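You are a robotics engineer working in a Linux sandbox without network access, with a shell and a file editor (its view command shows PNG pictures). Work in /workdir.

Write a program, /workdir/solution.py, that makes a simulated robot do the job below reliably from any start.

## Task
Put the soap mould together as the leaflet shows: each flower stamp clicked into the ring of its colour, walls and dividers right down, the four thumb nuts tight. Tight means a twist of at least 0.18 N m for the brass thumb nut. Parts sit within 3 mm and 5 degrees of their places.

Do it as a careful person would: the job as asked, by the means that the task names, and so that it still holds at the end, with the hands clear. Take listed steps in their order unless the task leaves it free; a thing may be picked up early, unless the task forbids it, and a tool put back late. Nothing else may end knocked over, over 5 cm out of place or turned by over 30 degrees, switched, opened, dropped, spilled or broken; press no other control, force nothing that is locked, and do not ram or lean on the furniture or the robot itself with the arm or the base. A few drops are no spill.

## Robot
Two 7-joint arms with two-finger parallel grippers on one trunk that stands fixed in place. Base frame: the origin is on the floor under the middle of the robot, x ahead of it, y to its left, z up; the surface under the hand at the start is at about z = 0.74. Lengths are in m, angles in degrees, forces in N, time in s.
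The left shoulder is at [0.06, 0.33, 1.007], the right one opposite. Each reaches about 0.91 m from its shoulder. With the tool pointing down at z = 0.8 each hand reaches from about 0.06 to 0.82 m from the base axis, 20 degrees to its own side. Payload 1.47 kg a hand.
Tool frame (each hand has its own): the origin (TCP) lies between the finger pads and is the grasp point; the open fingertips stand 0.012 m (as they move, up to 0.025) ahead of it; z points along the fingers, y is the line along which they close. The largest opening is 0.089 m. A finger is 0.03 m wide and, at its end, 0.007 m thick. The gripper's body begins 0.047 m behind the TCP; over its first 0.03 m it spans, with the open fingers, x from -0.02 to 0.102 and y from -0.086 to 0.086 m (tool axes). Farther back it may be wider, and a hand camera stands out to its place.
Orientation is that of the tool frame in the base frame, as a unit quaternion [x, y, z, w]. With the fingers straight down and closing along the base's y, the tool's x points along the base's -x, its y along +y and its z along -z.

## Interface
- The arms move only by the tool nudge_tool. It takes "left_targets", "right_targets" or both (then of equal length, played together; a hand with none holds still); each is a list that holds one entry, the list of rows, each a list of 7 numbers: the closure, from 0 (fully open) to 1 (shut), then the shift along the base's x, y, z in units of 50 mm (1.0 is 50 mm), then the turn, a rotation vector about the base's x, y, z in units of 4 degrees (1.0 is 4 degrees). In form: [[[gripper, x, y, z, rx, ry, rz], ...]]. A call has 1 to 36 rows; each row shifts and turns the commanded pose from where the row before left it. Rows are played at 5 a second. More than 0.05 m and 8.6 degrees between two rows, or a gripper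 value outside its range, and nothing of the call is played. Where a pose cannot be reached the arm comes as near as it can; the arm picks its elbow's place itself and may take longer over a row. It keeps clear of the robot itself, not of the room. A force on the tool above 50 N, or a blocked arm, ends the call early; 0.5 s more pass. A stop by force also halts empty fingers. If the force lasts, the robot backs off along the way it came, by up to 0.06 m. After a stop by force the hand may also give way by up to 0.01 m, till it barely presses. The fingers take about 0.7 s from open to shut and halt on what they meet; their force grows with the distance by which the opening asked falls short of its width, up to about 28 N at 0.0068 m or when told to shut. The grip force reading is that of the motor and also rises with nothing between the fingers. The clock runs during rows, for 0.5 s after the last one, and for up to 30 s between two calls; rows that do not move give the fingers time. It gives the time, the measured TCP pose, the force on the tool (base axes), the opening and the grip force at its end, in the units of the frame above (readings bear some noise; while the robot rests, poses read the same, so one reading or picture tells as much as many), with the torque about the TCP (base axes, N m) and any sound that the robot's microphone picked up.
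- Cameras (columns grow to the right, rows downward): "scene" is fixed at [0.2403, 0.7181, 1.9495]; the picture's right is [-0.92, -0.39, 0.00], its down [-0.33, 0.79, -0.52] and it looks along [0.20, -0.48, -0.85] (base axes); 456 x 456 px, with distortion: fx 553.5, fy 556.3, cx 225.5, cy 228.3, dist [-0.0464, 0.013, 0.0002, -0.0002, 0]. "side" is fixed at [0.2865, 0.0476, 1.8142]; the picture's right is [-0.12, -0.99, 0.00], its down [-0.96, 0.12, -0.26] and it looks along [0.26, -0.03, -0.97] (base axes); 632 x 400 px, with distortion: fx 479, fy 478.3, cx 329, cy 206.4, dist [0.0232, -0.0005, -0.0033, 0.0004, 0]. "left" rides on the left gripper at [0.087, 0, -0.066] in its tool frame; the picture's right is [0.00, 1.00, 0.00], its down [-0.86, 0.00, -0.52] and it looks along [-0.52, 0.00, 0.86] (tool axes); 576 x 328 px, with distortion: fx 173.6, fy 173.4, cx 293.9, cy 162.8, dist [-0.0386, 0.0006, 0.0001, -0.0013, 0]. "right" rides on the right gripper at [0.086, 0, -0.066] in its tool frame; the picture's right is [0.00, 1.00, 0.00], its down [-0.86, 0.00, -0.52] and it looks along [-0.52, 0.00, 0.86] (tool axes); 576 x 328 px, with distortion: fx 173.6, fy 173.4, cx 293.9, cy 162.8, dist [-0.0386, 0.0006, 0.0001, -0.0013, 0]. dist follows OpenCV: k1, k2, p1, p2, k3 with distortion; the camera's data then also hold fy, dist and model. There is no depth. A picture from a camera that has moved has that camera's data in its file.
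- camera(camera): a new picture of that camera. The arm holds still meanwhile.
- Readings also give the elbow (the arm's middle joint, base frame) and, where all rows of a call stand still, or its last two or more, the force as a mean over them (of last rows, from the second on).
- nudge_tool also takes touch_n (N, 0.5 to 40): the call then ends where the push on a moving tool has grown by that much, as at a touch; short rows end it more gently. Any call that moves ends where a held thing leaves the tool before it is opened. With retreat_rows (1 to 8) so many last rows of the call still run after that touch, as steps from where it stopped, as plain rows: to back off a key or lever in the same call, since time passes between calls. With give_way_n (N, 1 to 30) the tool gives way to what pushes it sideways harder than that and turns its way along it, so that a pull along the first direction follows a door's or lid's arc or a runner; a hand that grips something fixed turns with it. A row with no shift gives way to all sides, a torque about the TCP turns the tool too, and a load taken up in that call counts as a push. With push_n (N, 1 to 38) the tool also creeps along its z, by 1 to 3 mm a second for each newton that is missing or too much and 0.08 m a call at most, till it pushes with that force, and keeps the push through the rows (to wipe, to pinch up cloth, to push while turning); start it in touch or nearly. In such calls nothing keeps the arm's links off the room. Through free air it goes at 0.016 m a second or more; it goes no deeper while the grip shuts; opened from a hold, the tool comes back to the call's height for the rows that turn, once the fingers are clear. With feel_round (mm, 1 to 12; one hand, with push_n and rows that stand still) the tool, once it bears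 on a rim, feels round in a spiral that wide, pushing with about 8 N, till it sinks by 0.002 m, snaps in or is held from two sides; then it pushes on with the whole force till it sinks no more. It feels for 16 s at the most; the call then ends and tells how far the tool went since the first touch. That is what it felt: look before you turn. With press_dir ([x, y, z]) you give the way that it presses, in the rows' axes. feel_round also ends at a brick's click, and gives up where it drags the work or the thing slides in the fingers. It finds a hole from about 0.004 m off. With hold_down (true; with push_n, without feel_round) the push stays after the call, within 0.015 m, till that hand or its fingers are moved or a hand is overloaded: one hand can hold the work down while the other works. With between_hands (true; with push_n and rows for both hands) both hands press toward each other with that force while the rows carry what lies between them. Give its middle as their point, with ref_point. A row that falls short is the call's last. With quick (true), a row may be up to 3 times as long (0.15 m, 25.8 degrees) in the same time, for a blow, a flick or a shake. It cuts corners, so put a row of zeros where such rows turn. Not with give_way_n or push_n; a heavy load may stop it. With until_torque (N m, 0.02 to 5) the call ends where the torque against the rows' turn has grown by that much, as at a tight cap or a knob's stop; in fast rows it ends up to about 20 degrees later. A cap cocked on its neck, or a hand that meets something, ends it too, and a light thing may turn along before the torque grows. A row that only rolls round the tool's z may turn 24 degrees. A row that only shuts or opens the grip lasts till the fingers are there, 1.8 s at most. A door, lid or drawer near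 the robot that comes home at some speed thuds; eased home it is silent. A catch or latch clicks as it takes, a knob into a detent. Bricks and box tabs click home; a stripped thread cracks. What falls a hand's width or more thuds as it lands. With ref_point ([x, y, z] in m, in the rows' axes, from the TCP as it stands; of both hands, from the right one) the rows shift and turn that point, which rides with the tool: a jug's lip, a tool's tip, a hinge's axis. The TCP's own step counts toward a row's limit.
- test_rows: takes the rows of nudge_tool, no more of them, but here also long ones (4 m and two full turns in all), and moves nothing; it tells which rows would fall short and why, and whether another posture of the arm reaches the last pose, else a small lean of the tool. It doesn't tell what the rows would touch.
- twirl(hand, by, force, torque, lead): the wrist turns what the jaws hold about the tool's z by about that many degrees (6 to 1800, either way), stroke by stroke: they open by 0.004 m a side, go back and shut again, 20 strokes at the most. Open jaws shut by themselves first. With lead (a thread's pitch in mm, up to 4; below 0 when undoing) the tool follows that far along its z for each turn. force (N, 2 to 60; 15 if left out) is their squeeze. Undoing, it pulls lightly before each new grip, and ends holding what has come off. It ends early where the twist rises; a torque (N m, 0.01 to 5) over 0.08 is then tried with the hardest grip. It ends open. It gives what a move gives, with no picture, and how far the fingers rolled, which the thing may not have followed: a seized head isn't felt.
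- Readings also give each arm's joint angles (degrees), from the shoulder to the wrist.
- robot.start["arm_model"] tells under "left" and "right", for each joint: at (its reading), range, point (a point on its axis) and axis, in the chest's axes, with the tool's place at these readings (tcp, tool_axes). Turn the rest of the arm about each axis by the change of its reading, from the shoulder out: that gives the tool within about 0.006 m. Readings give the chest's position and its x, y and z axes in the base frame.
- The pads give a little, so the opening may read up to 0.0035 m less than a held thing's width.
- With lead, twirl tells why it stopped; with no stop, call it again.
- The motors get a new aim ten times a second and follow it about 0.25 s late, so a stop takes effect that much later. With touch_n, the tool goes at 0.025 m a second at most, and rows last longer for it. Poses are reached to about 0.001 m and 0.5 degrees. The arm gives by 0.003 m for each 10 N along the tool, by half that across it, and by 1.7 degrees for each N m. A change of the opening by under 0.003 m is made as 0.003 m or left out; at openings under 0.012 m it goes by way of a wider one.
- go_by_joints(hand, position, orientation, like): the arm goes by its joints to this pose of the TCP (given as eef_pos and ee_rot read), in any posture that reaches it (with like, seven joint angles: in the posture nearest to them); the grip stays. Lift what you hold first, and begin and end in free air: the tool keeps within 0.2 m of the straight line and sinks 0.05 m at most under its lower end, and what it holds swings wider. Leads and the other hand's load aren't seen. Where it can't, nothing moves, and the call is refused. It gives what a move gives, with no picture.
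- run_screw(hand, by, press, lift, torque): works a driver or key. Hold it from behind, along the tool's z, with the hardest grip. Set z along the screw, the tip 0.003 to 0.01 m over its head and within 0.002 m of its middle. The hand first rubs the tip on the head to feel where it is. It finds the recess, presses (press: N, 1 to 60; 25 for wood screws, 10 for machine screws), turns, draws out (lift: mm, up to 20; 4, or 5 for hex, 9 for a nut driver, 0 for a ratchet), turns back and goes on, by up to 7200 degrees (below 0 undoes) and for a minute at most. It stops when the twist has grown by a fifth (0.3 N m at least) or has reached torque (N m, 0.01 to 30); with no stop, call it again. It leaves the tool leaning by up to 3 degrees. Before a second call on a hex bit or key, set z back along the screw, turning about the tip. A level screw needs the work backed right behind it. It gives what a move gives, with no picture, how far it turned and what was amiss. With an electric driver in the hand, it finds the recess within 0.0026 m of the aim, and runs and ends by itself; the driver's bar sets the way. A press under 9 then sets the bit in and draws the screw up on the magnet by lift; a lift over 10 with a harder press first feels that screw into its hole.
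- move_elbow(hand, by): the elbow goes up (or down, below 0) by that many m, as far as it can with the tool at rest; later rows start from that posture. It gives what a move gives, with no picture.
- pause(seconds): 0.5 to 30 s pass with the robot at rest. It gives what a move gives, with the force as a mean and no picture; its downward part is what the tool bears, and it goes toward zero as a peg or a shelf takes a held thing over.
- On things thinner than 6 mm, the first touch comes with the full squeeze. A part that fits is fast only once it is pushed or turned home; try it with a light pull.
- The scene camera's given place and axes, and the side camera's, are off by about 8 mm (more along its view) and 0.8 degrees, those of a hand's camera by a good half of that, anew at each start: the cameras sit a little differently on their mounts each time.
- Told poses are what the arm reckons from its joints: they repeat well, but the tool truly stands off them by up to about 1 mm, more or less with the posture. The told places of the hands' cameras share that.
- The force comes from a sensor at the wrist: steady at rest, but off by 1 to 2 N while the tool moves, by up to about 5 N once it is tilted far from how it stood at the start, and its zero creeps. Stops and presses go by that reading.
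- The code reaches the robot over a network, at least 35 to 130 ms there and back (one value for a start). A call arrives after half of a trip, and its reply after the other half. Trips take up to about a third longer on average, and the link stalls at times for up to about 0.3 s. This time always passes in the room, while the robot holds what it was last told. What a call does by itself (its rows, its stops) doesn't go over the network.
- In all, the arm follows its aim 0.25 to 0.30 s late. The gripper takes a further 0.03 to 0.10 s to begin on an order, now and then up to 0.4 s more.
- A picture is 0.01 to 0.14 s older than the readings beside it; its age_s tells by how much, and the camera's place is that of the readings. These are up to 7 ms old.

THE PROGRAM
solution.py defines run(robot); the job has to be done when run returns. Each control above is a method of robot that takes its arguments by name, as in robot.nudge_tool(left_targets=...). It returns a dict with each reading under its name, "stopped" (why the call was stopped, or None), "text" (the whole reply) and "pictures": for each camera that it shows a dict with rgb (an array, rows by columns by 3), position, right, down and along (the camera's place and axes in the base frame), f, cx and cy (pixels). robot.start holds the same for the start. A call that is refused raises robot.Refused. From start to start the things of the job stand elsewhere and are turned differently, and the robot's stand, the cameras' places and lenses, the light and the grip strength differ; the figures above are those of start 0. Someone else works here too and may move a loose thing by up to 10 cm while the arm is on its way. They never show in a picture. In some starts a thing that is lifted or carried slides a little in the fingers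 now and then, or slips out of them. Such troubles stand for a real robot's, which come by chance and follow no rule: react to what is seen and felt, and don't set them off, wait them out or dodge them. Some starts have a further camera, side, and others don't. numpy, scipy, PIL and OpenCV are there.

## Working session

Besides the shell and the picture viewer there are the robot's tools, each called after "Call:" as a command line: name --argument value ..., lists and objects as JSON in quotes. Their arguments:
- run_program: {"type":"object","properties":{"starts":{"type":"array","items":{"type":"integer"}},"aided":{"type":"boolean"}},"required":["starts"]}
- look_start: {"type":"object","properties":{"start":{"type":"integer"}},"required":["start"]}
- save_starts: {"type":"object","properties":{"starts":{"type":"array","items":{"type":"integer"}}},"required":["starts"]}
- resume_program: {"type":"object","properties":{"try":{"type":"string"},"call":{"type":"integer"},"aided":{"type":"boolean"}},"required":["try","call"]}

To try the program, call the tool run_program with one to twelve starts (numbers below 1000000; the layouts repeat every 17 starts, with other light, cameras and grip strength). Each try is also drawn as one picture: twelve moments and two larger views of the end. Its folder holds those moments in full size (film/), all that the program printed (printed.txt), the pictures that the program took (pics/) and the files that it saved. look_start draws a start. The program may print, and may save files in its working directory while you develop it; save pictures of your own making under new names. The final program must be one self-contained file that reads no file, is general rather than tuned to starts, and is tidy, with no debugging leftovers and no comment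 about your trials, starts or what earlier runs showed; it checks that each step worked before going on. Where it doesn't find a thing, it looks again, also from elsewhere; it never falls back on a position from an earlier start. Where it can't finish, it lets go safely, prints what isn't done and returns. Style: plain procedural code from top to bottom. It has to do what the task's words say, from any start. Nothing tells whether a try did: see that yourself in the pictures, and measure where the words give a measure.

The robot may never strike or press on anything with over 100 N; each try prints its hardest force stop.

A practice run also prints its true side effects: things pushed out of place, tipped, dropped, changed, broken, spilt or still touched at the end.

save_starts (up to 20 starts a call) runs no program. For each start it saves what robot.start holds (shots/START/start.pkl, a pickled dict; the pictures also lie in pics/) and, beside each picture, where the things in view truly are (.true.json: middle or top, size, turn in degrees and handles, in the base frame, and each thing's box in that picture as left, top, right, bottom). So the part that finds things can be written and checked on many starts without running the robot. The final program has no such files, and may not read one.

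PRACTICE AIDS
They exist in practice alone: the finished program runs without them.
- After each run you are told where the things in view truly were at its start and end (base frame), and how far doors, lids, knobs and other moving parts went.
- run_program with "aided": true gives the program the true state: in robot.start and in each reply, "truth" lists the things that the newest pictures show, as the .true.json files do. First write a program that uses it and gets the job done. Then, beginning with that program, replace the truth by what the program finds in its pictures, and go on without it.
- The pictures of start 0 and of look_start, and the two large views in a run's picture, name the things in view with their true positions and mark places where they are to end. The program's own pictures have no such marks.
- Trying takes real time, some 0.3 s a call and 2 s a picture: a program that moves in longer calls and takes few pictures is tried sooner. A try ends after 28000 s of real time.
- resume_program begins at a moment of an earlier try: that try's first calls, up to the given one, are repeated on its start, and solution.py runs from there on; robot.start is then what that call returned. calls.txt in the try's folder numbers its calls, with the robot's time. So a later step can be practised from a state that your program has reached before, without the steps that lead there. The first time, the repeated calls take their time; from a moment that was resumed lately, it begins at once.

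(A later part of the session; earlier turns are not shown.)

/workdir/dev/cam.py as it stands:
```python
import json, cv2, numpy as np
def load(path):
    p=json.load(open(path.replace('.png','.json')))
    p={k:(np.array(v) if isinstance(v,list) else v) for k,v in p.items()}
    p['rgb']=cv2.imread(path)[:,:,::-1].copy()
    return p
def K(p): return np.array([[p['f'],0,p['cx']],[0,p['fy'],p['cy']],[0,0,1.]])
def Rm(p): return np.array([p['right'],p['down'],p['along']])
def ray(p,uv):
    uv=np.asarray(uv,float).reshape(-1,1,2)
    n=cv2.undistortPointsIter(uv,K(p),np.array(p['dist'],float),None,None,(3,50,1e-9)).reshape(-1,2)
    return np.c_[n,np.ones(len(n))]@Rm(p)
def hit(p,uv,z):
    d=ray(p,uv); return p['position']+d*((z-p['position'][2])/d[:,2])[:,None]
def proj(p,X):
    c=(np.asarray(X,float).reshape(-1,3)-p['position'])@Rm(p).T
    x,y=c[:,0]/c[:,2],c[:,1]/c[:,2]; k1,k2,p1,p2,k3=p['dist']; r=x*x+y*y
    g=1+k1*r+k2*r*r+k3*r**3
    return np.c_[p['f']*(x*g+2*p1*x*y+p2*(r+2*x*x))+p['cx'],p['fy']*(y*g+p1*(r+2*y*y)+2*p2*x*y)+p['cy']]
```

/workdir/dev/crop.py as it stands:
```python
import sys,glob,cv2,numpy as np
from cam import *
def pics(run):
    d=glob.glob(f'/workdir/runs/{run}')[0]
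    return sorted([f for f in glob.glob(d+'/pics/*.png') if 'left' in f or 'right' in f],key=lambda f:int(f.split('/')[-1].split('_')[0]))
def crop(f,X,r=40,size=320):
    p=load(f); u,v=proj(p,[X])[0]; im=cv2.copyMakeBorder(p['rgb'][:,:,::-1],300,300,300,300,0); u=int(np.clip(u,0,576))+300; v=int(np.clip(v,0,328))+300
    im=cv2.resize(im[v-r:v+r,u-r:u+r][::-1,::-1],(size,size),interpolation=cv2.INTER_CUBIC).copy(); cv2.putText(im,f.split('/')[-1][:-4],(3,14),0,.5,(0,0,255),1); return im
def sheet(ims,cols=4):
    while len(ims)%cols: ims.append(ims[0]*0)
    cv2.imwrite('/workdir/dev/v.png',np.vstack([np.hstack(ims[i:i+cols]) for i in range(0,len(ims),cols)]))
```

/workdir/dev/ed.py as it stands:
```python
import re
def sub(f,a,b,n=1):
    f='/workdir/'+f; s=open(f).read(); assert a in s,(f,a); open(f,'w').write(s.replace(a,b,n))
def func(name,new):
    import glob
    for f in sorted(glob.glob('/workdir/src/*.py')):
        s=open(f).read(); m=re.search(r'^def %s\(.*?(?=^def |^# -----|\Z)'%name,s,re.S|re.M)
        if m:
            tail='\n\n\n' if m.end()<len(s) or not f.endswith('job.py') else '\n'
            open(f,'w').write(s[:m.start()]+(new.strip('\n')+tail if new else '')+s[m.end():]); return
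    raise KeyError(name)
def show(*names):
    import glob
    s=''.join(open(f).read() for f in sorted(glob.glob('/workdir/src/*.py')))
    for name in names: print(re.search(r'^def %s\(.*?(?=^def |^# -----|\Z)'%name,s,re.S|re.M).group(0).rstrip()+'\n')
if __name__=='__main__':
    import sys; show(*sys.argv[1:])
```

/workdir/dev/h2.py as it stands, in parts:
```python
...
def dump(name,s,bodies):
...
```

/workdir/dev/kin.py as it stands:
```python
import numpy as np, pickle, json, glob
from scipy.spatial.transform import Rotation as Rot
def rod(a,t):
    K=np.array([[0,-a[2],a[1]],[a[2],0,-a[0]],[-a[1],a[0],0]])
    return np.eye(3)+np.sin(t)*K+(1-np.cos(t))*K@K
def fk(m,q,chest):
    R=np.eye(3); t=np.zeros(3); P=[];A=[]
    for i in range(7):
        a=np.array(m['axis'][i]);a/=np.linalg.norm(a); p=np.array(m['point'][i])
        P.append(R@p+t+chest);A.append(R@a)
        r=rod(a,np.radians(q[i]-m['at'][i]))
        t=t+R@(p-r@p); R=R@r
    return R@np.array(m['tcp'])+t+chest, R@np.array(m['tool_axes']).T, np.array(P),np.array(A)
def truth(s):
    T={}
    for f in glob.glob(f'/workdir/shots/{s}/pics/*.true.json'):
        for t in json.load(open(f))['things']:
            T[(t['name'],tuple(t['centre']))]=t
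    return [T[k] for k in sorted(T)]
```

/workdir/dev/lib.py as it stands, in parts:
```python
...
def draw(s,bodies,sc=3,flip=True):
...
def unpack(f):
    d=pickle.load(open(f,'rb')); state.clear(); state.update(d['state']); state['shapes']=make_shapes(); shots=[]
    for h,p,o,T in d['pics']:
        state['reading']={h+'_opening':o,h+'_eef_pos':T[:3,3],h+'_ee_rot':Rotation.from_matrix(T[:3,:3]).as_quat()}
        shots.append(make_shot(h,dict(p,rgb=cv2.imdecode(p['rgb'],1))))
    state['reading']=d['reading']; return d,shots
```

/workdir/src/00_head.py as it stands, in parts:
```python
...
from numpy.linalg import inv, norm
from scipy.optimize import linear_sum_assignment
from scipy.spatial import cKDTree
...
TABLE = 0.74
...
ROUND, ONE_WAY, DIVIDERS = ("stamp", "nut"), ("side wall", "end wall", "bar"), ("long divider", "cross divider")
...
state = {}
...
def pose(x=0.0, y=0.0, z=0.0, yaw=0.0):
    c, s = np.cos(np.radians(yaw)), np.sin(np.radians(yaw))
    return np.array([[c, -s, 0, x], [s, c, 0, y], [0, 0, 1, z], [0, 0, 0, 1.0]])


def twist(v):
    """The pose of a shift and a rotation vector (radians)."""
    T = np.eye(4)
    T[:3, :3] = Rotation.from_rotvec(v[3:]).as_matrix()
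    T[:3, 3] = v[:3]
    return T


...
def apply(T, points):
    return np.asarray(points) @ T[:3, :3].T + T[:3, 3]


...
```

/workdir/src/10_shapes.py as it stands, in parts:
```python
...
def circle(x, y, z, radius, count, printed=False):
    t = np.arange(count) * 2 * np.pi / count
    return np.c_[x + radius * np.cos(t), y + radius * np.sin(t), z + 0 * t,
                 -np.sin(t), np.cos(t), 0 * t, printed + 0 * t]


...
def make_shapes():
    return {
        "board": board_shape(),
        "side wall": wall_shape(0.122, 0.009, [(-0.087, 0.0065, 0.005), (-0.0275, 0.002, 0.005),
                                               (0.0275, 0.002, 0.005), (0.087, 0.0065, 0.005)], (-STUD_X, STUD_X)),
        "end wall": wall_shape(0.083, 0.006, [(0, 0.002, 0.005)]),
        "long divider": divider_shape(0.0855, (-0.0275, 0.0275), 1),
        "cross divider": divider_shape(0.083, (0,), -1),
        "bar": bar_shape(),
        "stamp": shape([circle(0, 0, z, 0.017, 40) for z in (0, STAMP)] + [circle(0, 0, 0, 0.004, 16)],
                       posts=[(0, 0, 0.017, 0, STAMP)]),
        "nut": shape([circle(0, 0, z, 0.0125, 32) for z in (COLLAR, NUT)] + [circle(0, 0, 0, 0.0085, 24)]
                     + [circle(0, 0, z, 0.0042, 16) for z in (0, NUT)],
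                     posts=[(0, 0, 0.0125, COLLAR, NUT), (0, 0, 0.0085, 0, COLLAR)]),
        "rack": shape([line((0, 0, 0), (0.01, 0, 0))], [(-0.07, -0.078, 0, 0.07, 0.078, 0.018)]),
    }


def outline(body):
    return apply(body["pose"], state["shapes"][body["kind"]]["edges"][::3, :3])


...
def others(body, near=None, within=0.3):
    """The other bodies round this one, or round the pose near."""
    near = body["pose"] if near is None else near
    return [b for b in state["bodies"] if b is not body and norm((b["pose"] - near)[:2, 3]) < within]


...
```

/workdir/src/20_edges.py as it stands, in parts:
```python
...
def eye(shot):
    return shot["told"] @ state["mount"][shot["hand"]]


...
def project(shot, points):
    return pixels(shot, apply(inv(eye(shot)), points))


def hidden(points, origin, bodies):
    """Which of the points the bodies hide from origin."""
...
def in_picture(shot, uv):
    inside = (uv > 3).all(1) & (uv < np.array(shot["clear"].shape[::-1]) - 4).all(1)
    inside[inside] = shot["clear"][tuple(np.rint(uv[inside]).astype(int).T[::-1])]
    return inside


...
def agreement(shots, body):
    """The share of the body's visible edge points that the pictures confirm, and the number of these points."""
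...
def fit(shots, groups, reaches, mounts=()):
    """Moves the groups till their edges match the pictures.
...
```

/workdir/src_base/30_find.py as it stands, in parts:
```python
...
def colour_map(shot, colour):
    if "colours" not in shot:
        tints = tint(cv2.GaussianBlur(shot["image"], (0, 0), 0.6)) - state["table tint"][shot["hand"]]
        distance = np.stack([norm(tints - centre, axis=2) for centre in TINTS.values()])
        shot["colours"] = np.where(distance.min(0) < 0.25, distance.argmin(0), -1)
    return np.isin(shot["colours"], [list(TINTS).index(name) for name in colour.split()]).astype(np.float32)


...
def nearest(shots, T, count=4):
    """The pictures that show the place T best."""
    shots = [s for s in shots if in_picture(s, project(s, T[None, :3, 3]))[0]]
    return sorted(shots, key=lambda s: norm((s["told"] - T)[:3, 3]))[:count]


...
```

Call:
run_program --starts '[121,122,124,130]' --aided true

```text
start 121: the program ran to its end; ended at 467 s after 206 calls; force stops 0; side effects: none; picture: runs/024_start121/film.png
truly, at the start (base frame, m): soap mould board middle [0.608, 0.022, 0.783], turned -97.0 degrees; long side wall middle [0.357, 0.264, 0.762], turned -90.0 degrees; blue end wall middle [0.586, -0.149, 0.762], turned 6.0 degrees; wooden clamp bar middle [0.513, -0.396, 0.746], turned -65.0 degrees; long side wall middle [0.407, 0.27, 0.762], turned -92.0 degrees; blue end wall middle [0.603, -0.271, 0.762], turned 158.0 degrees; wooden clamp bar middle [0.601, -0.551, 0.746], turned -118.0 degrees; long divider with two notches middle [0.568, 0.303, 0.77], turned -114.0 degrees; cross divider with one notch middle [0.621, 0.279, 0.77], turned -114.0 degrees; cross divider with one notch middle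 [0.674, 0.255, 0.77], turned -114.0 degrees; orange flower stamp middle [0.297, -0.128, 0.747], turned 150.0 degrees; orange flower stamp middle [0.35, -0.363, 0.747], turned -66.0 degrees; purple flower stamp middle [0.394, -0.138, 0.747], turned -67.0 degrees; purple flower stamp middle [0.482, -0.28, 0.747], turned -82.0 degrees; green flower stamp middle [0.288, -0.312, 0.747], turned 56.0 degrees; green flower stamp middle [0.391, -0.209, 0.747], turned -106.0 degrees
truly, at the end (base frame, m): soap mould board middle [0.608, 0.022, 0.783], turned -97.0 degrees; long side wall middle [0.357, 0.264, 0.762], turned -90.0 degrees; blue end wall middle [0.586, -0.149, 0.762], turned 6.0 degrees; wooden clamp bar middle [0.513, -0.396, 0.746], turned -65.0 degrees; long side wall middle [0.407, 0.27, 0.762], turned -92.0 degrees; blue end wall middle [0.603, -0.271, 0.762], turned 158.0 degrees; wooden clamp bar middle [0.601, -0.551, 0.746], turned -118.0 degrees; long divider with two notches middle [0.553, 0.31, 0.756], turned -84.0 degrees; cross divider with one notch middle [0.607, 0.03, 0.768], turned -129.0 degrees; cross divider with one notch middle [0.683, 0.48, 0.763], turned -24.0 degrees; orange flower stamp middle [0.499, 0.307, 0.747], turned -136.0 degrees; orange flower stamp middle [0.648, 0.018, 0.767], turned -83.0 degrees; purple flower stamp middle [0.567, -0.088, 0.767], turned -73.0 degrees; purple flower stamp middle [0.574, -0.456, 0.747], turned -124.0 degrees; green flower stamp middle [0.288, -0.312, 0.747], turned 56.0 degrees; green flower stamp middle [0.391, -0.209, 0.747], turned -106.0 degrees

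start 122: the program ran to its end; ended at 395 s after 170 calls; force stops 0; side effects: none; picture: runs/024_start122/film.png
truly, at the start (base frame, m): soap mould board middle [0.692, -0.034, 0.783], turned 81.0 degrees; long side wall middle [0.497, 0.208, 0.762], turned -101.0 degrees; blue end wall middle [0.701, -0.24, 0.762], turned 162.0 degrees; wooden clamp bar middle [0.581, -0.555, 0.746], turned -104.0 degrees; long side wall middle [0.583, 0.265, 0.762], turned -104.0 degrees; blue end wall middle [0.655, -0.359, 0.762], turned 45.0 degrees; wooden clamp bar middle [0.671, -0.464, 0.746], turned -94.0 degrees; long divider with two notches middle [0.677, 0.215, 0.77], turned -75.0 degrees; cross divider with one notch middle [0.733, 0.23, 0.77], turned -75.0 degrees; cross divider with one notch middle [0.79, 0.244, 0.77], turned -75.0 degrees; orange flower stamp middle [0.494, -0.15, 0.747], turned -119.0 degrees; orange flower stamp middle [0.557, -0.346, 0.747], turned -112.0 degrees; purple flower stamp middle [0.461, -0.323, 0.747], turned 163.0 degrees; purple flower stamp middle [0.578, -0.212, 0.747], turned -53.0 degrees; green flower stamp middle [0.462, -0.385, 0.747], turned -97.0 degrees; green flower stamp middle [0.507, -0.215, 0.747], turned 3.0 degrees
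truly, at the end (base frame, m): soap mould board middle [0.692, -0.034, 0.783], turned 81.0 degrees; long side wall middle [0.497, 0.208, 0.762], turned -101.0 degrees; blue end wall middle [0.701, -0.24, 0.762], turned 162.0 degrees; wooden clamp bar middle [0.581, -0.555, 0.746], turned -104.0 degrees; long side wall middle [0.583, 0.265, 0.762], turned -104.0 degrees; blue end wall middle [0.655, -0.359, 0.762], turned 45.0 degrees; wooden clamp bar middle [0.671, -0.464, 0.746], turned -94.0 degrees; long divider with two notches middle [0.649, 0.213, 0.756], turned -103.0 degrees; cross divider with one notch middle [0.658, 0.441, 0.763], turned -45.0 degrees; cross divider with one notch middle [0.748, 0.06, 0.761], turned -44.0 degrees; orange flower stamp middle [0.576, -0.283, 0.747], turned -52.0 degrees; orange flower stamp middle [0.687, -0.017, 0.767], turned -74.0 degrees; purple flower stamp middle [0.461, -0.323, 0.747], turned 163.0 degrees; purple flower stamp middle [0.578, -0.212, 0.747], turned -53.0 degrees; green flower stamp middle [0.462, -0.385, 0.747], turned -97.0 degrees; green flower stamp middle [0.507, -0.215, 0.747], turned 3.0 degrees

start 124: the program ran to its end; ended at 1147 s after 483 calls; force stops 0; side effects: none; picture: runs/024_start124/film.png
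truly, at the start (base frame, m): soap mould board middle [0.695, 0.2, 0.783], turned -91.0 degrees; long side wall middle [0.429, 0.435, 0.762], turned -81.0 degrees; blue end wall middle [0.72, 0.009, 0.762], turned -7.0 degrees; wooden clamp bar middle [0.855, -0.117, 0.746], turned -89.0 degrees; long side wall middle [0.482, 0.526, 0.762], turned -88.0 degrees; blue end wall middle [0.705, -0.042, 0.762], turned 6.0 degrees; wooden clamp bar middle [0.668, -0.321, 0.746], turned -84.0 degrees; long divider with two notches middle [0.605, 0.437, 0.77], turned -63.0 degrees; cross divider with one notch middle [0.656, 0.463, 0.77], turned -63.0 degrees; cross divider with one notch middle [0.708, 0.489, 0.77], turned -63.0 degrees; orange flower stamp middle [0.469, 0.014, 0.747], turned -73.0 degrees; orange flower stamp middle [0.667, -0.127, 0.747], turned -114.0 degrees; purple flower stamp middle [0.493, -0.059, 0.747], turned -112.0 degrees; purple flower stamp middle [0.521, 0.07, 0.747], turned -157.0 degrees; green flower stamp middle [0.475, -0.216, 0.747], turned -30.0 degrees; green flower stamp middle [0.593, -0.016, 0.747], turned -83.0 degrees
truly, at the end (base frame, m): soap mould board middle [0.695, 0.2, 0.783], turned -91.0 degrees; long side wall middle [0.694, 0.28, 0.773], turned -112.0 degrees; blue end wall middle [0.553, -0.03, 0.749], turned -38.0 degrees; wooden clamp bar middle [0.855, -0.117, 0.746], turned -89.0 degrees; long side wall middle [0.453, 0.157, 0.749], turned -103.0 degrees; blue end wall middle [0.703, -0.036, 0.762], turned 6.0 degrees; wooden clamp bar middle [0.64, 0.078, 0.766], turned -60.0 degrees; long divider with two notches middle [0.637, 0.445, 0.758], turned -63.0 degrees; cross divider with one notch middle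 [0.715, 0.228, 0.767], turned -93.0 degrees; cross divider with one notch middle [0.601, -0.113, 0.741], turned -58.0 degrees; orange flower stamp middle [0.696, 0.18, 0.775], turned -46.0 degrees; orange flower stamp middle [0.534, -0.394, 0.747], turned -48.0 degrees; purple flower stamp middle [0.656, 0.043, 0.747], turned 120.0 degrees; purple flower stamp middle [0.543, -0.098, 0.747], turned 173.0 degrees; green flower stamp middle [0.595, -0.222, 0.747], turned 161.0 degrees; green flower stamp middle [0.642, -0.017, 0.747], turned -138.0 degrees

start 130: the program ran to its end; ended at 1151 s after 517 calls; force stops 0; side effects: mould stamp on the floor; picture: runs/024_start130/film.png
truly, at the start (base frame, m): soap mould board middle [0.555, -0.018, 0.783], turned 90.0 degrees; long side wall middle [0.398, 0.283, 0.762], turned -78.0 degrees; blue end wall middle [0.58, -0.202, 0.762], turned -175.0 degrees; wooden clamp bar middle [0.746, -0.373, 0.746], turned 99.0 degrees; long side wall middle [0.514, 0.288, 0.762], turned -100.0 degrees; blue end wall middle [0.666, -0.279, 0.762], turned 0.0 degrees; wooden clamp bar middle [0.6, -0.519, 0.746], turned -116.0 degrees; long divider with two notches middle [0.604, 0.238, 0.77], turned -78.0 degrees; cross divider with one notch middle [0.66, 0.25, 0.77], turned -78.0 degrees; cross divider with one notch middle [0.717, 0.262, 0.77], turned -78.0 degrees; orange flower stamp middle [0.325, -0.237, 0.747], turned 71.0 degrees; orange flower stamp middle [0.38, -0.39, 0.747], turned -98.0 degrees; purple flower stamp middle [0.367, -0.332, 0.747], turned -82.0 degrees; purple flower stamp middle [0.414, -0.208, 0.747], turned 163.0 degrees; green flower stamp middle [0.32, -0.393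, 0.747], turned 120.0 degrees; green flower stamp middle [0.472, -0.278, 0.747], turned -105.0 degrees
truly, at the end (base frame, m): soap mould board middle [0.555, -0.018, 0.783], turned 90.0 degrees; long side wall middle [0.598, 0.404, 0.753], turned -27.0 degrees; blue end wall middle [0.589, -0.214, 0.746], turned -165.0 degrees; wooden clamp bar middle [0.724, -0.341, 0.746], turned 83.0 degrees; long side wall middle [0.529, 0.109, 0.77], turned -103.0 degrees; blue end wall middle [0.604, -0.272, 0.762], turned -7.0 degrees; wooden clamp bar middle [0.519, -0.099, 0.775], turned -106.0 degrees; long divider with two notches middle [0.602, 0.253, 0.763], turned -62.0 degrees; cross divider with one notch middle [0.633, 0.467, 0.741], turned -45.0 degrees; cross divider with one notch middle [0.563, -0.088, 0.761], turned -89.0 degrees; orange flower stamp middle [1.317, -2.974, 0.017], turned 95.0 degrees; orange flower stamp middle [0.484, 0.029, 0.767], turned 73.0 degrees; purple flower stamp middle [0.512, -0.128, 0.767], turned -120.0 degrees; purple flower stamp middle [0.545, -0.564, 0.747], turned -19.0 degrees; green flower stamp middle [0.558, -0.311, 0.747], turned -6.0 degrees; green flower stamp middle [0.563, 0.03, 0.767], turned 147.0 degrees
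```

```bash
cd /workdir; for d in runs/024_*; do echo $d $(ls $d/drop*.pkl | wc -l); grep -h "TROUBLE\|out of reach" $d/log.txt | cut -c1-220| head -6; done
```

```text
runs/024_start121 5
#148 t352    ! nudge_tool (459.7 231.0 880.9 y164.0) o88.8 left hand out of reach, approached as far as the arm can: row 16 (row 16: joint 3, 5, 7 at its end (1 is at the shoulder); short by 0.002 m and 8.0 degrees)
#148 t352 TROUBLE the left arm did not get to its place (out of reach) ['drop', 'look_round', 'travel', 'move']
#182 t433    ! nudge_tool (576.1 -435.8 877.2 y-105.0) o33.6 right hand out of reach, approached as far as the arm can: row 36 (row 36: joint 6 at its end (1 is at the shoulder); short by 0.005 m and 4.0 degrees)
#182 t433 TROUBLE the right arm did not get to its place (out of reach) ['drop', 'travel', 'move']
#186 t439    ! nudge_tool (575.3 -434.9 906.2 y-103.4) o88.8 right hand out of reach, approached as far as the arm can: row 4 (row 4: joint 6 at its end (1 is at the shoulder); short by 0.002 m and 6.0 degrees)
#186 t439 TROUBLE the right arm did not get to its place (out of reach) ['drop', 'look_round', 'travel', 'move']
runs/024_start122 4
#144 t357    ! nudge_tool (579.5 -278.0 871.5 y-85.8) o33.5 right hand out of reach, approached as far as the arm can: row 36 (row 36: joint 6 at its end (1 is at the shoulder); short by 0.019 m and 0.0 degrees)
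#144 t357 TROUBLE the right arm did not get to its place (out of reach) ['drop', 'travel', 'move']
#148 t362    ! nudge_tool (578.5 -279.1 901.2 y-84.3) o88.8 right hand out of reach, approached as far as the arm can: row 4 (row 4: joint 6 at its end (1 is at the shoulder); short by 0.002 m and 6.0 degrees)
#148 t362 TROUBLE the right arm did not get to its place (out of reach) ['drop', 'look_round', 'travel', 'move']
#150 t365    ! nudge_tool (578.4 -278.6 901.3 y-84.2) o58.0 right hand out of reach, approached as far as the arm can: row 4 (row 4: joint 6 at its end (1 is at the shoulder); short by 0.002 m and 8.0 degrees)
#150 t365 TROUBLE the right arm did not get to its place (out of reach) ['drop', 'take', 'travel', 'move']
runs/024_start124 17
#225 t543 TROUBLE the stamp is not where it was ['drop', 'take']
runs/024_start130 19
#196 t449    ! nudge_tool (573.9 -452.2 876.4 y-106.7) o34.0 right hand out of reach, approached as far as the arm can: row 34 (row 34: joint 6 at its end (1 is at the shoulder); short by 0.009 m and 6.0 degrees)
#196 t449 TROUBLE the right arm did not get to its place (out of reach) ['drop', 'travel', 'move']
#248 t572 TROUBLE the right arm did not get to its place (stopped in row 8 (right hand): the arm was blocked (hand on something outside); the commanded pose is now the measured one) ['drop', 'travel', 'move']
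```

```bash
cd /workdir/dev && cat > t7.py <<'E'
from lib import *
from crop import sheet
ims=[]
for f in sorted(glob.glob('/workdir/runs/02[14]_*/drop*.pkl')):
    d,sh=unpack(f); p=d['part']
    if p['kind'] not in ROUND: continue
    # crude locate: best cell by votes
    c=p['pose'][:3,3]; g=np.mgrid[-.17:.17:.004,-.17:.17:.004,.746:.79:.008].reshape(3,-1).T+(c[0],c[1],0)
    v=0
    for s in sh:
        uv=project(s,g); ok=in_picture(s,uv); m=np.zeros(len(g)); m[ok]=cv2.erode(colour_map(s,p['colour']),np.ones((5,5)))[tuple(np.rint(uv[ok]).astype(int).T[::-1])]; v=v+m
    for b in state['bodies']:
        if b['kind'] in ROUND: v[norm((g-b['pose'][:3,3])[:,:2],axis=1)<.025]=0
    v=v-norm(g[:,:2]-c[:2],axis=1)*5
    X=g[v.argmax()]
    row=[]
    for s in (sh[0],sh[2],sh[4]):
        u,w=project(s,X[None])[0]; im=cv2.copyMakeBorder(s['image'][:,:,::-1].astype(np.uint8),50,50,50,50,0); u=int(np.clip(u,0,575))+50; w=int(np.clip(w,0,327))+50
        row.append(cv2.resize(im[w-22:w+22,u-22:u+22][::-1,::-1],(110,110),interpolation=cv2.INTER_CUBIC))
    im=np.hstack(row).copy(); cv2.putText(im,f[14:17]+' '+f[23:-4]+' %.1f'%v.max(),(2,10),0,.4,(0,0,255),1); im[:,-3:]=0; ims.append(im)
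sheet(ims,4); print(len(ims))
E
OMP_NUM_THREADS=1 python3 t7.py
```

```text
44
```

View /workdir/dev/v.png

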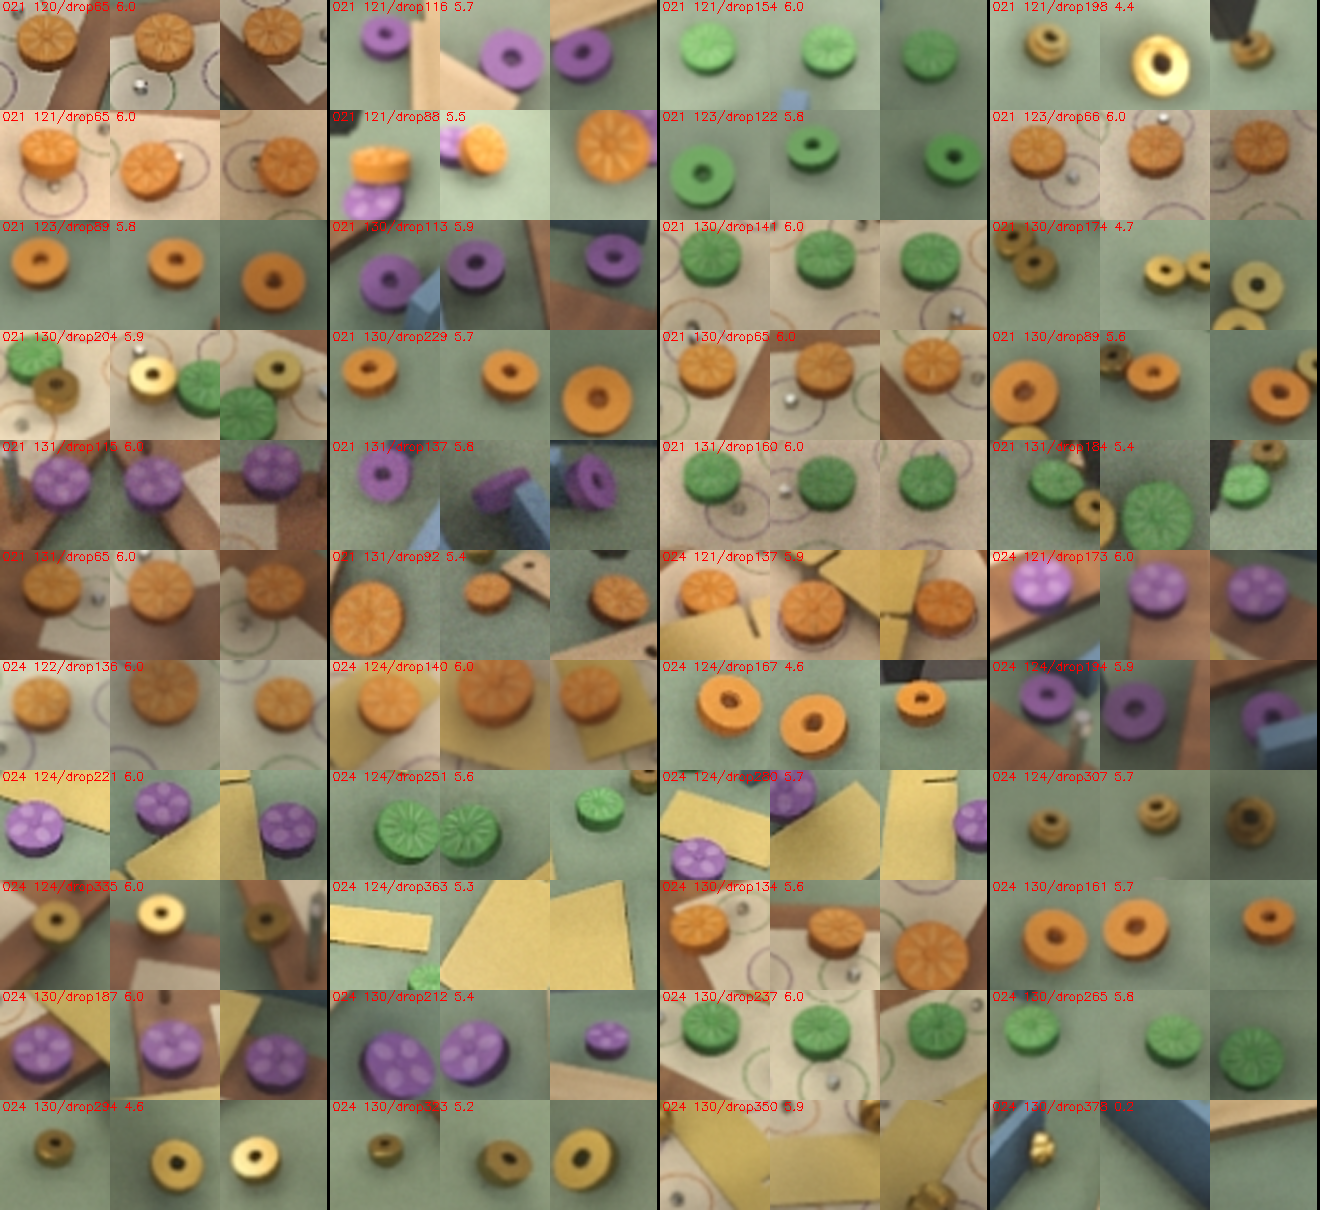

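```bash
cd /workdir && cat > src/32_seek.py <<'E'

# ---------------------------------------------------------------- finding a part that may lie anyhow

def colour_volume(shots, colour, corner, counts, cell):
    """For each cell of a block of space, how surely something of that colour fills it that is not known yet."""
    points = corner + cell * np.indices(counts).reshape(3, -1).T
    seen, coloured = np.zeros((2, len(shots), len(points)), bool)
    for k, shot in enumerate(shots):
        uv = project(shot, points)
        seen[k] = in_picture(shot, uv)
        coloured[k, seen[k]] = colour_map(shot, colour)[tuple(np.rint(uv[seen[k]]).astype(int).T[::-1])]
    i = np.flatnonzero(coloured.sum(0) >= np.maximum(2, 0.3 * seen.sum(0)))
    alike = [b for b in state["bodies"] if set(b.get("colour", "").split()) & set(colour.split())]
    votes, voters = 0, 0.7
    for k, shot in enumerate(shots):
        origin = eye(shot)[:3, 3]
        explained = coloured[k, i] & hidden(origin + 2 * (points[i] - origin), origin, alike)
        counted = seen[k, i] & ~explained & ~hidden(points[i], origin, state["bodies"])
        votes, voters = votes + (counted & coloured[k, i]), voters + counted
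    volume = np.zeros(len(points), np.float32)
    volume[i] = (votes / voters) ** 2
    return volume.reshape(counts)


def likely_poses(shots, part, around, count):
    """Poses near the place around in which the part fills space of its colour: random ones, bettered step by step."""
    cell, corner, random = 0.004, np.r_[around[:2, 3] - 0.22, TABLE - 0.003], state["random"]
    volume = colour_volume(shots, part["colour"], corner, (110, 110, 28), cell)
    volume[..., 0] = 0
    if volume.max() < 0.3:
        return []
    middle = np.mean(extent(part), 0)
    edges = state["shapes"][part["kind"]]["edges"][:, :3]
    points = 0.92 * (random.choice(edges, 80) - middle)
    size = norm(points, axis=1).max()
    chances = np.float64(volume.ravel()) ** 4
    places = corner + cell * np.transpose(np.unravel_index(random.choice(volume.size, 20000, p=chances / chances.sum()), volume.shape))
    angles = random.uniform(-1, 1, places.shape) * (np.pi, 0.4 * (part["kind"] not in ROUND), np.pi)
    tries, scores = np.c_[places, angles], np.zeros(len(places))
    steps = np.array([1, 1, 1, 1 / size, (part["kind"] not in ROUND) / size, 60])
    for step in np.r_[0, np.geomspace(0.008, 0.001, 120)]:
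        new = tries + step * steps * random.normal(size=tries.shape) * (random.random(tries.shape) < 0.6)
        cloud = Rotation.from_euler("ZYX", new[:, 3:]).as_matrix() @ points.T + (new[:, :3] - corner)[:, :, None]
        score = map_coordinates(volume, cloud.transpose(1, 0, 2) / cell, order=1).mean(1)
        tries[score > scores], scores = new[score > scores], np.maximum(score, scores)
        best = np.argsort(-scores)[:300]
        tries, scores = tries[best], scores[best]
    found, clouds = [], []
    for guess in tries[scores > 0.6 * scores[0]]:
        T = twist(np.r_[guess[:3], Rotation.from_euler("ZYX", guess[3:]).as_rotvec()]) @ pose(*-middle)
        if len(found) < count and all(cloud.query(apply(T, edges))[0].mean() > 0.003 + 0.03 * size for cloud in clouds):
            found.append(T)
            clouds.append(cKDTree(apply(T, edges)))
    return found


def support(shots, body):
    """By how many the body's confirmed edge points outnumber the others."""
    share, count = agreement(shots, body)
    return (2 * share - 1) * count


def best_fit(shots, part, starts, spread, reaches):
    """Fits the part from each of these poses, and leaves it in the one that the pictures support best."""
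    results = []
    for start in starts:
        part["pose"] = start
        fit(shots, [([part], start @ pose(*np.mean(extent(part), 0)), spread)], reaches)
        results.append((support(shots, part), part["pose"]))
    part["pose"] = max(results, key=lambda result: result[0])[1]


def seek(shots, part, around):
    """Looks for the part near the place around, in any attitude; tells whether it is there."""
    middle = pose(*np.mean(extent(part), 0))
    starts = likely_poses(shots, part, around, 10)
    if not starts:
        return False
    spread = (5, 5, 5, 20, 20, 0.01) if part["kind"] in ROUND else (5, 5, 5, 15, 4, 4)
    best_fit(shots, part, starts, spread, (6, 4, 3, 2))
    turns = [twist(np.r_[0, 0, 0, axis]) for axis in np.vstack([np.zeros(3), np.pi * np.eye(3)])]
    best_fit(shots, part, [part["pose"] @ middle @ turn @ inv(middle) for turn in turns], spread, (3, 2, 2))
    return agreement(shots, part)[0] > 0.6

E
cd dev; python3 - <<'E'
from ed import *
sub('src/00_head.py','from scipy.optimize','from scipy.ndimage import map_coordinates\nfrom scipy.optimize')
sub('src/10_shapes.py','def outline(body):','''def extent(body):
    """The two corners of the box round the body, in its own frame."""
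    points = state["shapes"][body["kind"]]["edges"][:, :3]
    return np.array([points.min(0), points.max(0)])


def outline(body):''')
sub('src/10_shapes.py','circle(0, 0, 0, 0.004, 16)','circle(0, 0, 0, 0.005, 16)')
E
cat > t_seek.py <<'E'
from lib import *
from crop import sheet
import os
def tile(sh,p,txt,n=2,size=160):
    row=[]
    for s in nearest(sh,p['pose'],6)[::2][:n]:
        uv=project(s,outline(p)); c=(uv.min(0)+uv.max(0))/2; r=int(np.clip(np.ptp(uv,axis=0).max()*.6+5,20,140))*3
        im=cv2.copyMakeBorder(draw(s,[p],3,False),450,450,450,450,0); u,w=(np.clip(c,0,(575,327))*3+450).astype(int)
        row.append(cv2.resize(im[w-r:w+r,u-r:u+r][::-1,::-1],(size,size),interpolation=cv2.INTER_AREA))
    while len(row)<n: row.append(np.zeros((size,size,3),np.uint8))
    im=np.hstack(row).copy(); cv2.putText(im,txt,(2,10),0,.4,(0,0,255),1); im[:,-3:]=0; return im
if __name__=='__main__':
  out={}
  for run in sorted(glob.glob('/workdir/runs/'+sys.argv[1])):
    found=[]
    for f in sorted(glob.glob(run+'/drop*.pkl'),key=lambda f:int(f.split('drop')[-1][:-4])):
        d,sh=unpack(f); p=d['part']; state['bodies']=state['bodies']+found; state['random']=np.random.default_rng(0); T=p['pose']
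        t=time.process_time(); ok=seek(sh,p,T); t=time.process_time()-t
        c=apply(p['pose'],np.mean(extent(p),0)); tr=[q for q in d['reading'].get('truth',[]) if p['kind'].split()[-1] in q['name']]
        e=min([norm(np.array(q['centre'])-c) for q in tr]+[1])
        tag=f[14:17]+' '+f[23:-4].replace('drop','')
        print(tag,p['kind'],ok,'%.2f/%d'%agreement(sh,p),'tilt %.0f'%np.degrees(np.arccos(p['pose'][2,2])),'low %.1f'%(outline(p)[:,2].min()*1000),'moved %.0f'%(norm((c-T[:3,3])[:2])*1000),'err %.1f'%(e*1000),'t%.1f'%t,flush=True)
        pickle.dump((p['kind'],tile(sh,p,tag+' %.0f'%np.degrees(np.arccos(p['pose'][2,2])),2,160 if p['kind'] in ROUND else 220)),open('/tmp/tile_%s.pkl'%tag.replace(' ','_').replace('/','_'),'wb'))
        if ok: found.append(p)
E
rm -f /tmp/tile_*; export OMP_NUM_THREADS=1; python3 t_seek.py '021_*' > /tmp/a.txt 2>&1 & python3 t_seek.py '024_*' > /tmp/b.txt 2>&1; wait; cat /tmp/a.txt /tmp/b.txt
```

```text
021 120/65 stamp True 0.98/222 tilt 0 low 759.9 moved 0 err 1.5 t1.7
021 121/65 stamp True 0.86/290 tilt 168 low 760.0 moved 9 err 1.5 t1.6
021 121/88 stamp True 0.96/227 tilt 35 low 740.3 moved 104 err 1.1 t1.7
021 121/116 stamp True 0.94/268 tilt 179 low 741.6 moved 69 err 0.8 t1.6
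021 121/154 stamp True 0.99/202 tilt 1 low 739.8 moved 2 err 1.7 t1.6
021 121/198 nut True 0.87/95 tilt 174 low 737.3 moved 130 err 1000.0 t1.5
021 121/228 end wall True 0.98/606 tilt 90 low 739.6 moved 7 err 0.7 t2.6
021 121/251 end wall True 0.95/1101 tilt 0 low 739.6 moved 9 err 1.2 t2.4
021 121/300 bar True 0.93/1246 tilt 8 low 739.5 moved 62 err 1.2 t3.1
021 121/322 bar True 0.97/1298 tilt 0 low 739.5 moved 5 err 0.8 t2.4
021 123/66 stamp True 0.86/287 tilt 179 low 760.1 moved 1 err 1.2 t1.6
021 123/89 stamp True 1.00/246 tilt 179 low 742.0 moved 40 err 1.3 t1.8
021 123/122 stamp True 0.99/253 tilt 179 low 742.1 moved 59 err 0.9 t1.7
021 130/65 stamp True 0.84/314 tilt 179 low 760.1 moved 1 err 1.3 t1.6
021 130/89 stamp True 0.99/281 tilt 179 low 741.9 moved 79 err 1.0 t1.7
021 130/113 stamp True 1.00/249 tilt 179 low 742.0 moved 28 err 1.2 t1.7
021 130/141 stamp True 0.98/223 tilt 1 low 759.7 moved 2 err 1.7 t1.6
021 130/174 nut True 0.97/220 tilt 0 low 739.2 moved 74 err 1000.0 t1.7
021 130/204 nut True 0.96/271 tilt 1 low 759.2 moved 12 err 1000.0 t1.8
021 130/229 nut False 0.31/104 tilt 142 low 746.1 moved 72 err 1000.0 t1.6
021 130/260 end wall True 0.95/534 tilt 90 low 739.4 moved 4 err 0.8 t2.7
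021 130/322 bar True 0.94/1245 tilt 0 low 759.8 moved 14 err 0.3 t2.9
021 130/345 bar True 0.98/999 tilt 0 low 739.7 moved 8 err 0.5 t2.8
021 131/65 stamp True 0.96/216 tilt 0 low 759.9 moved 3 err 1.6 t1.6
021 131/92 stamp True 0.98/197 tilt 1 low 739.0 moved 133 err 2.1 t1.5
021 131/115 stamp True 0.77/281 tilt 179 low 760.1 moved 1 err 1.1 t1.7
021 131/137 stamp True 0.92/238 tilt 125 low 739.9 moved 47 err 1.3 t1.7
021 131/160 stamp True 0.98/219 tilt 1 low 759.9 moved 0 err 1.4 t1.6
021 131/184 stamp True 0.95/193 tilt 2 low 739.2 moved 124 err 1.8 t1.5
021 131/258 end wall True 0.98/623 tilt 90 low 739.3 moved 3 err 0.4 t2.6
021 131/280 end wall True 0.96/691 tilt 90 low 739.8 moved 23 err 0.2 t2.8
021 131/323 bar True 0.95/1017 tilt 14 low 747.7 moved 6 err 0.2 t3.1
024 121/64 long divider True 0.87/645 tilt 85 low 739.3 moved 15 err 1.9 t2.8
024 121/86 cross divider True 0.95/659 tilt 0 low 739.9 moved 2 err 1.1 t2.2
024 121/110 cross divider True 0.84/886 tilt 73 low 759.0 moved 39 err 2.3 t2.3
024 121/137 stamp True 0.87/203 tilt 2 low 761.0 moved 19 err 1.2 t1.6
024 121/173 stamp True 0.79/298 tilt 177 low 759.1 moved 2 err 2.2 t1.7
024 122/64 long divider True 0.88/752 tilt 85 low 738.4 moved 43 err 1.7 t2.8
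024 122/87 cross divider True 0.92/706 tilt 0 low 740.0 moved 2 err 0.5 t2.2
024 122/111 cross divider True 0.85/723 tilt 90 low 759.8 moved 24 err 0.6 t2.6
024 122/136 stamp True 0.98/198 tilt 1 low 759.7 moved 10 err 1.8 t1.6
024 124/64 long divider True 0.94/501 tilt 0 low 748.2 moved 2 err 0.9 t2.8
024 124/89 cross divider True 0.98/662 tilt 0 low 739.9 moved 1 err 1.0 t2.3
024 124/116 cross divider True 0.81/864 tilt 76 low 758.3 moved 10 err 0.4 t2.4
024 124/140 stamp True 0.99/207 tilt 12 low 761.7 moved 9 err 1.5 t1.6
024 124/167 stamp True 0.97/281 tilt 180 low 742.0 moved 81 err 1.2 t1.5
024 124/194 stamp True 0.98/234 tilt 179 low 741.9 moved 27 err 1.0 t1.7
024 124/221 stamp True 0.88/213 tilt 179 low 739.7 moved 13 err 1.7 t1.6
024 124/251 stamp True 0.87/262 tilt 178 low 739.6 moved 90 err 1.9 t1.6
024 124/280 nut False 0.11/66 tilt 168 low 739.2 moved 84 err 1000.0 t1.9
024 124/307 nut False 0.17/158 tilt 65 low 737.3 moved 222 err 1000.0 t2.2
024 124/335 nut False 0.00/124 tilt 124 low 736.8 moved 200 err 1000.0 t2.2
024 124/363 nut False 0.18/83 tilt 94 low 737.9 moved 152 err 1000.0 t1.8
024 124/388 end wall True 0.96/620 tilt 90 low 739.6 moved 22 err 1.2 t2.5
024 124/410 end wall True 0.97/887 tilt 180 low 739.9 moved 5 err 0.9 t2.7
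024 124/434 side wall False 0.13/756 tilt 93 low 730.2 moved 157 err 139.5 t6.5
024 124/457 side wall True 0.93/816 tilt 81 low 760.1 moved 47 err 0.4 t4.6
024 124/483 bar True 0.92/1052 tilt 0 low 759.6 moved 4 err 0.7 t3.1
024 130/63 long divider True 0.90/705 tilt 86 low 760.5 moved 20 err 1.4 t2.9
024 130/86 cross divider True 0.88/726 tilt 0 low 739.8 moved 1 err 0.6 t2.4
024 130/110 cross divider True 0.80/726 tilt 84 low 758.7 moved 39 err 1.9 t2.3
024 130/134 stamp True 0.97/218 tilt 2 low 759.0 moved 82 err 1.8 t1.7
024 130/161 stamp True 1.00/266 tilt 180 low 741.8 moved 70 err 0.5 t1.7
024 130/187 stamp True 0.78/216 tilt 5 low 758.8 moved 7 err 1.3 t1.8
024 130/212 stamp True 0.80/259 tilt 178 low 739.1 moved 142 err 1.8 t1.5
024 130/237 stamp True 0.99/225 tilt 1 low 759.4 moved 3 err 1.8 t1.7
024 130/265 stamp True 0.99/197 tilt 2 low 739.0 moved 50 err 1.8 t1.7
024 130/294 nut True 0.96/248 tilt 3 low 738.7 moved 80 err 1000.0 t2.1
024 130/323 nut True 0.99/250 tilt 0 low 739.2 moved 42 err 1000.0 t2.0
024 130/350 nut True 0.63/102 tilt 169 low 753.9 moved 52 err 1000.0 t2.3
024 130/378 nut True 0.61/51 tilt 17 low 734.4 moved 222 err 1000.0 t1.4
024 130/400 end wall True 0.98/1007 tilt 0 low 739.9 moved 25 err 0.5 t2.6
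024 130/422 end wall True 0.97/670 tilt 90 low 739.4 moved 38 err 0.7 t2.8
024 130/447 side wall True 0.91/964 tilt 80 low 739.7 moved 11 err 1.0 t5.4
024 130/470 side wall True 0.97/1102 tilt 89 low 740.0 moved 18 err 0.5 t5.8
024 130/495 bar True 0.96/1092 tilt 17 low 760.0 moved 25 err 0.5 t3.3
024 130/517 bar True 0.96/985 tilt 0 low 739.7 moved 4 err 0.6 t3.0
```

```bash
cd /workdir/dev && python3 - <<'E'
from ed import *
sub('src/32_seek.py','''    points = 0.92 * (random.choice(edges, 80) - middle)
    size = norm(points, axis=1).max()
''','''    inner = 0.92 * (random.choice(edges, 70) - middle)
    points, size = np.vstack([inner, inner + 0.011 * inner / np.abs(inner).max(0)]), norm(inner, axis=1).max()
''')
sub('src/32_seek.py','order=1).mean(1)','order=1) @ np.repeat([1, -0.8], 70)')
func('support','''
def support(shots, body):
    """Like the share that agreement gives, but the more points are confirmed, the better."""
    share, count = agreement(shots, body)
    return share * count / (count + 50)
''')
E
rm -f /tmp/tile_*; export OMP_NUM_THREADS=1; python3 t_seek.py '021_*' > /tmp/a.txt 2>&1 & python3 t_seek.py '024_*' > /tmp/b.txt 2>&1; wait; cat /tmp/a.txt /tmp/b.txt | grep -v "True 0.9\|True 1.0"
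cat > t_tiles.py <<'E'
import glob,pickle,sys
from crop import sheet
T=[pickle.load(open(f,'rb')) for f in sorted(glob.glob('/tmp/tile_*'))]
sheet([im for k,im in T if any(a in k for a in sys.argv[2:])],int(sys.argv[1]))
E
python3 t_tiles.py 5 nut stamp
```

```text
021 121/198 nut True 0.87/103 tilt 173 low 737.3 moved 129 err 1000.0 t1.7
021 130/229 nut False 0.48/275 tilt 24 low 740.3 moved 73 err 1000.0 t1.7
021 131/92 stamp False 0.55/273 tilt 25 low 739.1 moved 133 err 5.4 t1.7
021 131/115 stamp True 0.83/206 tilt 1 low 760.0 moved 0 err 1.3 t1.9
024 121/64 long divider True 0.88/645 tilt 85 low 739.3 moved 15 err 1.9 t2.9
024 121/110 cross divider True 0.85/886 tilt 73 low 759.0 moved 39 err 2.3 t2.4
024 121/137 stamp True 0.87/203 tilt 2 low 760.9 moved 19 err 1.2 t1.7
024 121/173 stamp True 0.86/218 tilt 2 low 759.2 moved 2 err 2.4 t1.8
024 122/64 long divider True 0.88/748 tilt 85 low 738.4 moved 43 err 1.7 t3.1
024 122/111 cross divider True 0.85/723 tilt 90 low 759.8 moved 24 err 0.6 t2.7
024 124/116 cross divider True 0.84/853 tilt 74 low 757.7 moved 10 err 0.3 t2.5
024 124/280 nut False 0.20/143 tilt 27 low 747.0 moved 85 err 1000.0 t2.0
024 124/307 nut False 0.48/129 tilt 43 low 734.1 moved 221 err 1000.0 t2.3
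024 124/335 nut False 0.38/209 tilt 79 low 757.9 moved 5 err 1000.0 t2.3
024 124/363 nut False 0.51/174 tilt 76 low 738.1 moved 70 err 1000.0 t1.9
024 130/86 cross divider True 0.88/727 tilt 0 low 739.8 moved 1 err 0.6 t2.4
024 130/110 cross divider True 0.80/725 tilt 84 low 758.7 moved 39 err 1.9 t2.4
024 130/187 stamp True 0.79/213 tilt 5 low 758.8 moved 8 err 1.3 t1.9
024 130/212 stamp True 0.84/201 tilt 2 low 738.8 moved 142 err 2.0 t1.5
024 130/350 nut True 0.78/146 tilt 89 low 761.1 moved 50 err 1000.0 t2.3
024 130/378 nut False 0.55/73 tilt 71 low 739.4 moved 215 err 1000.0 t1.4
```

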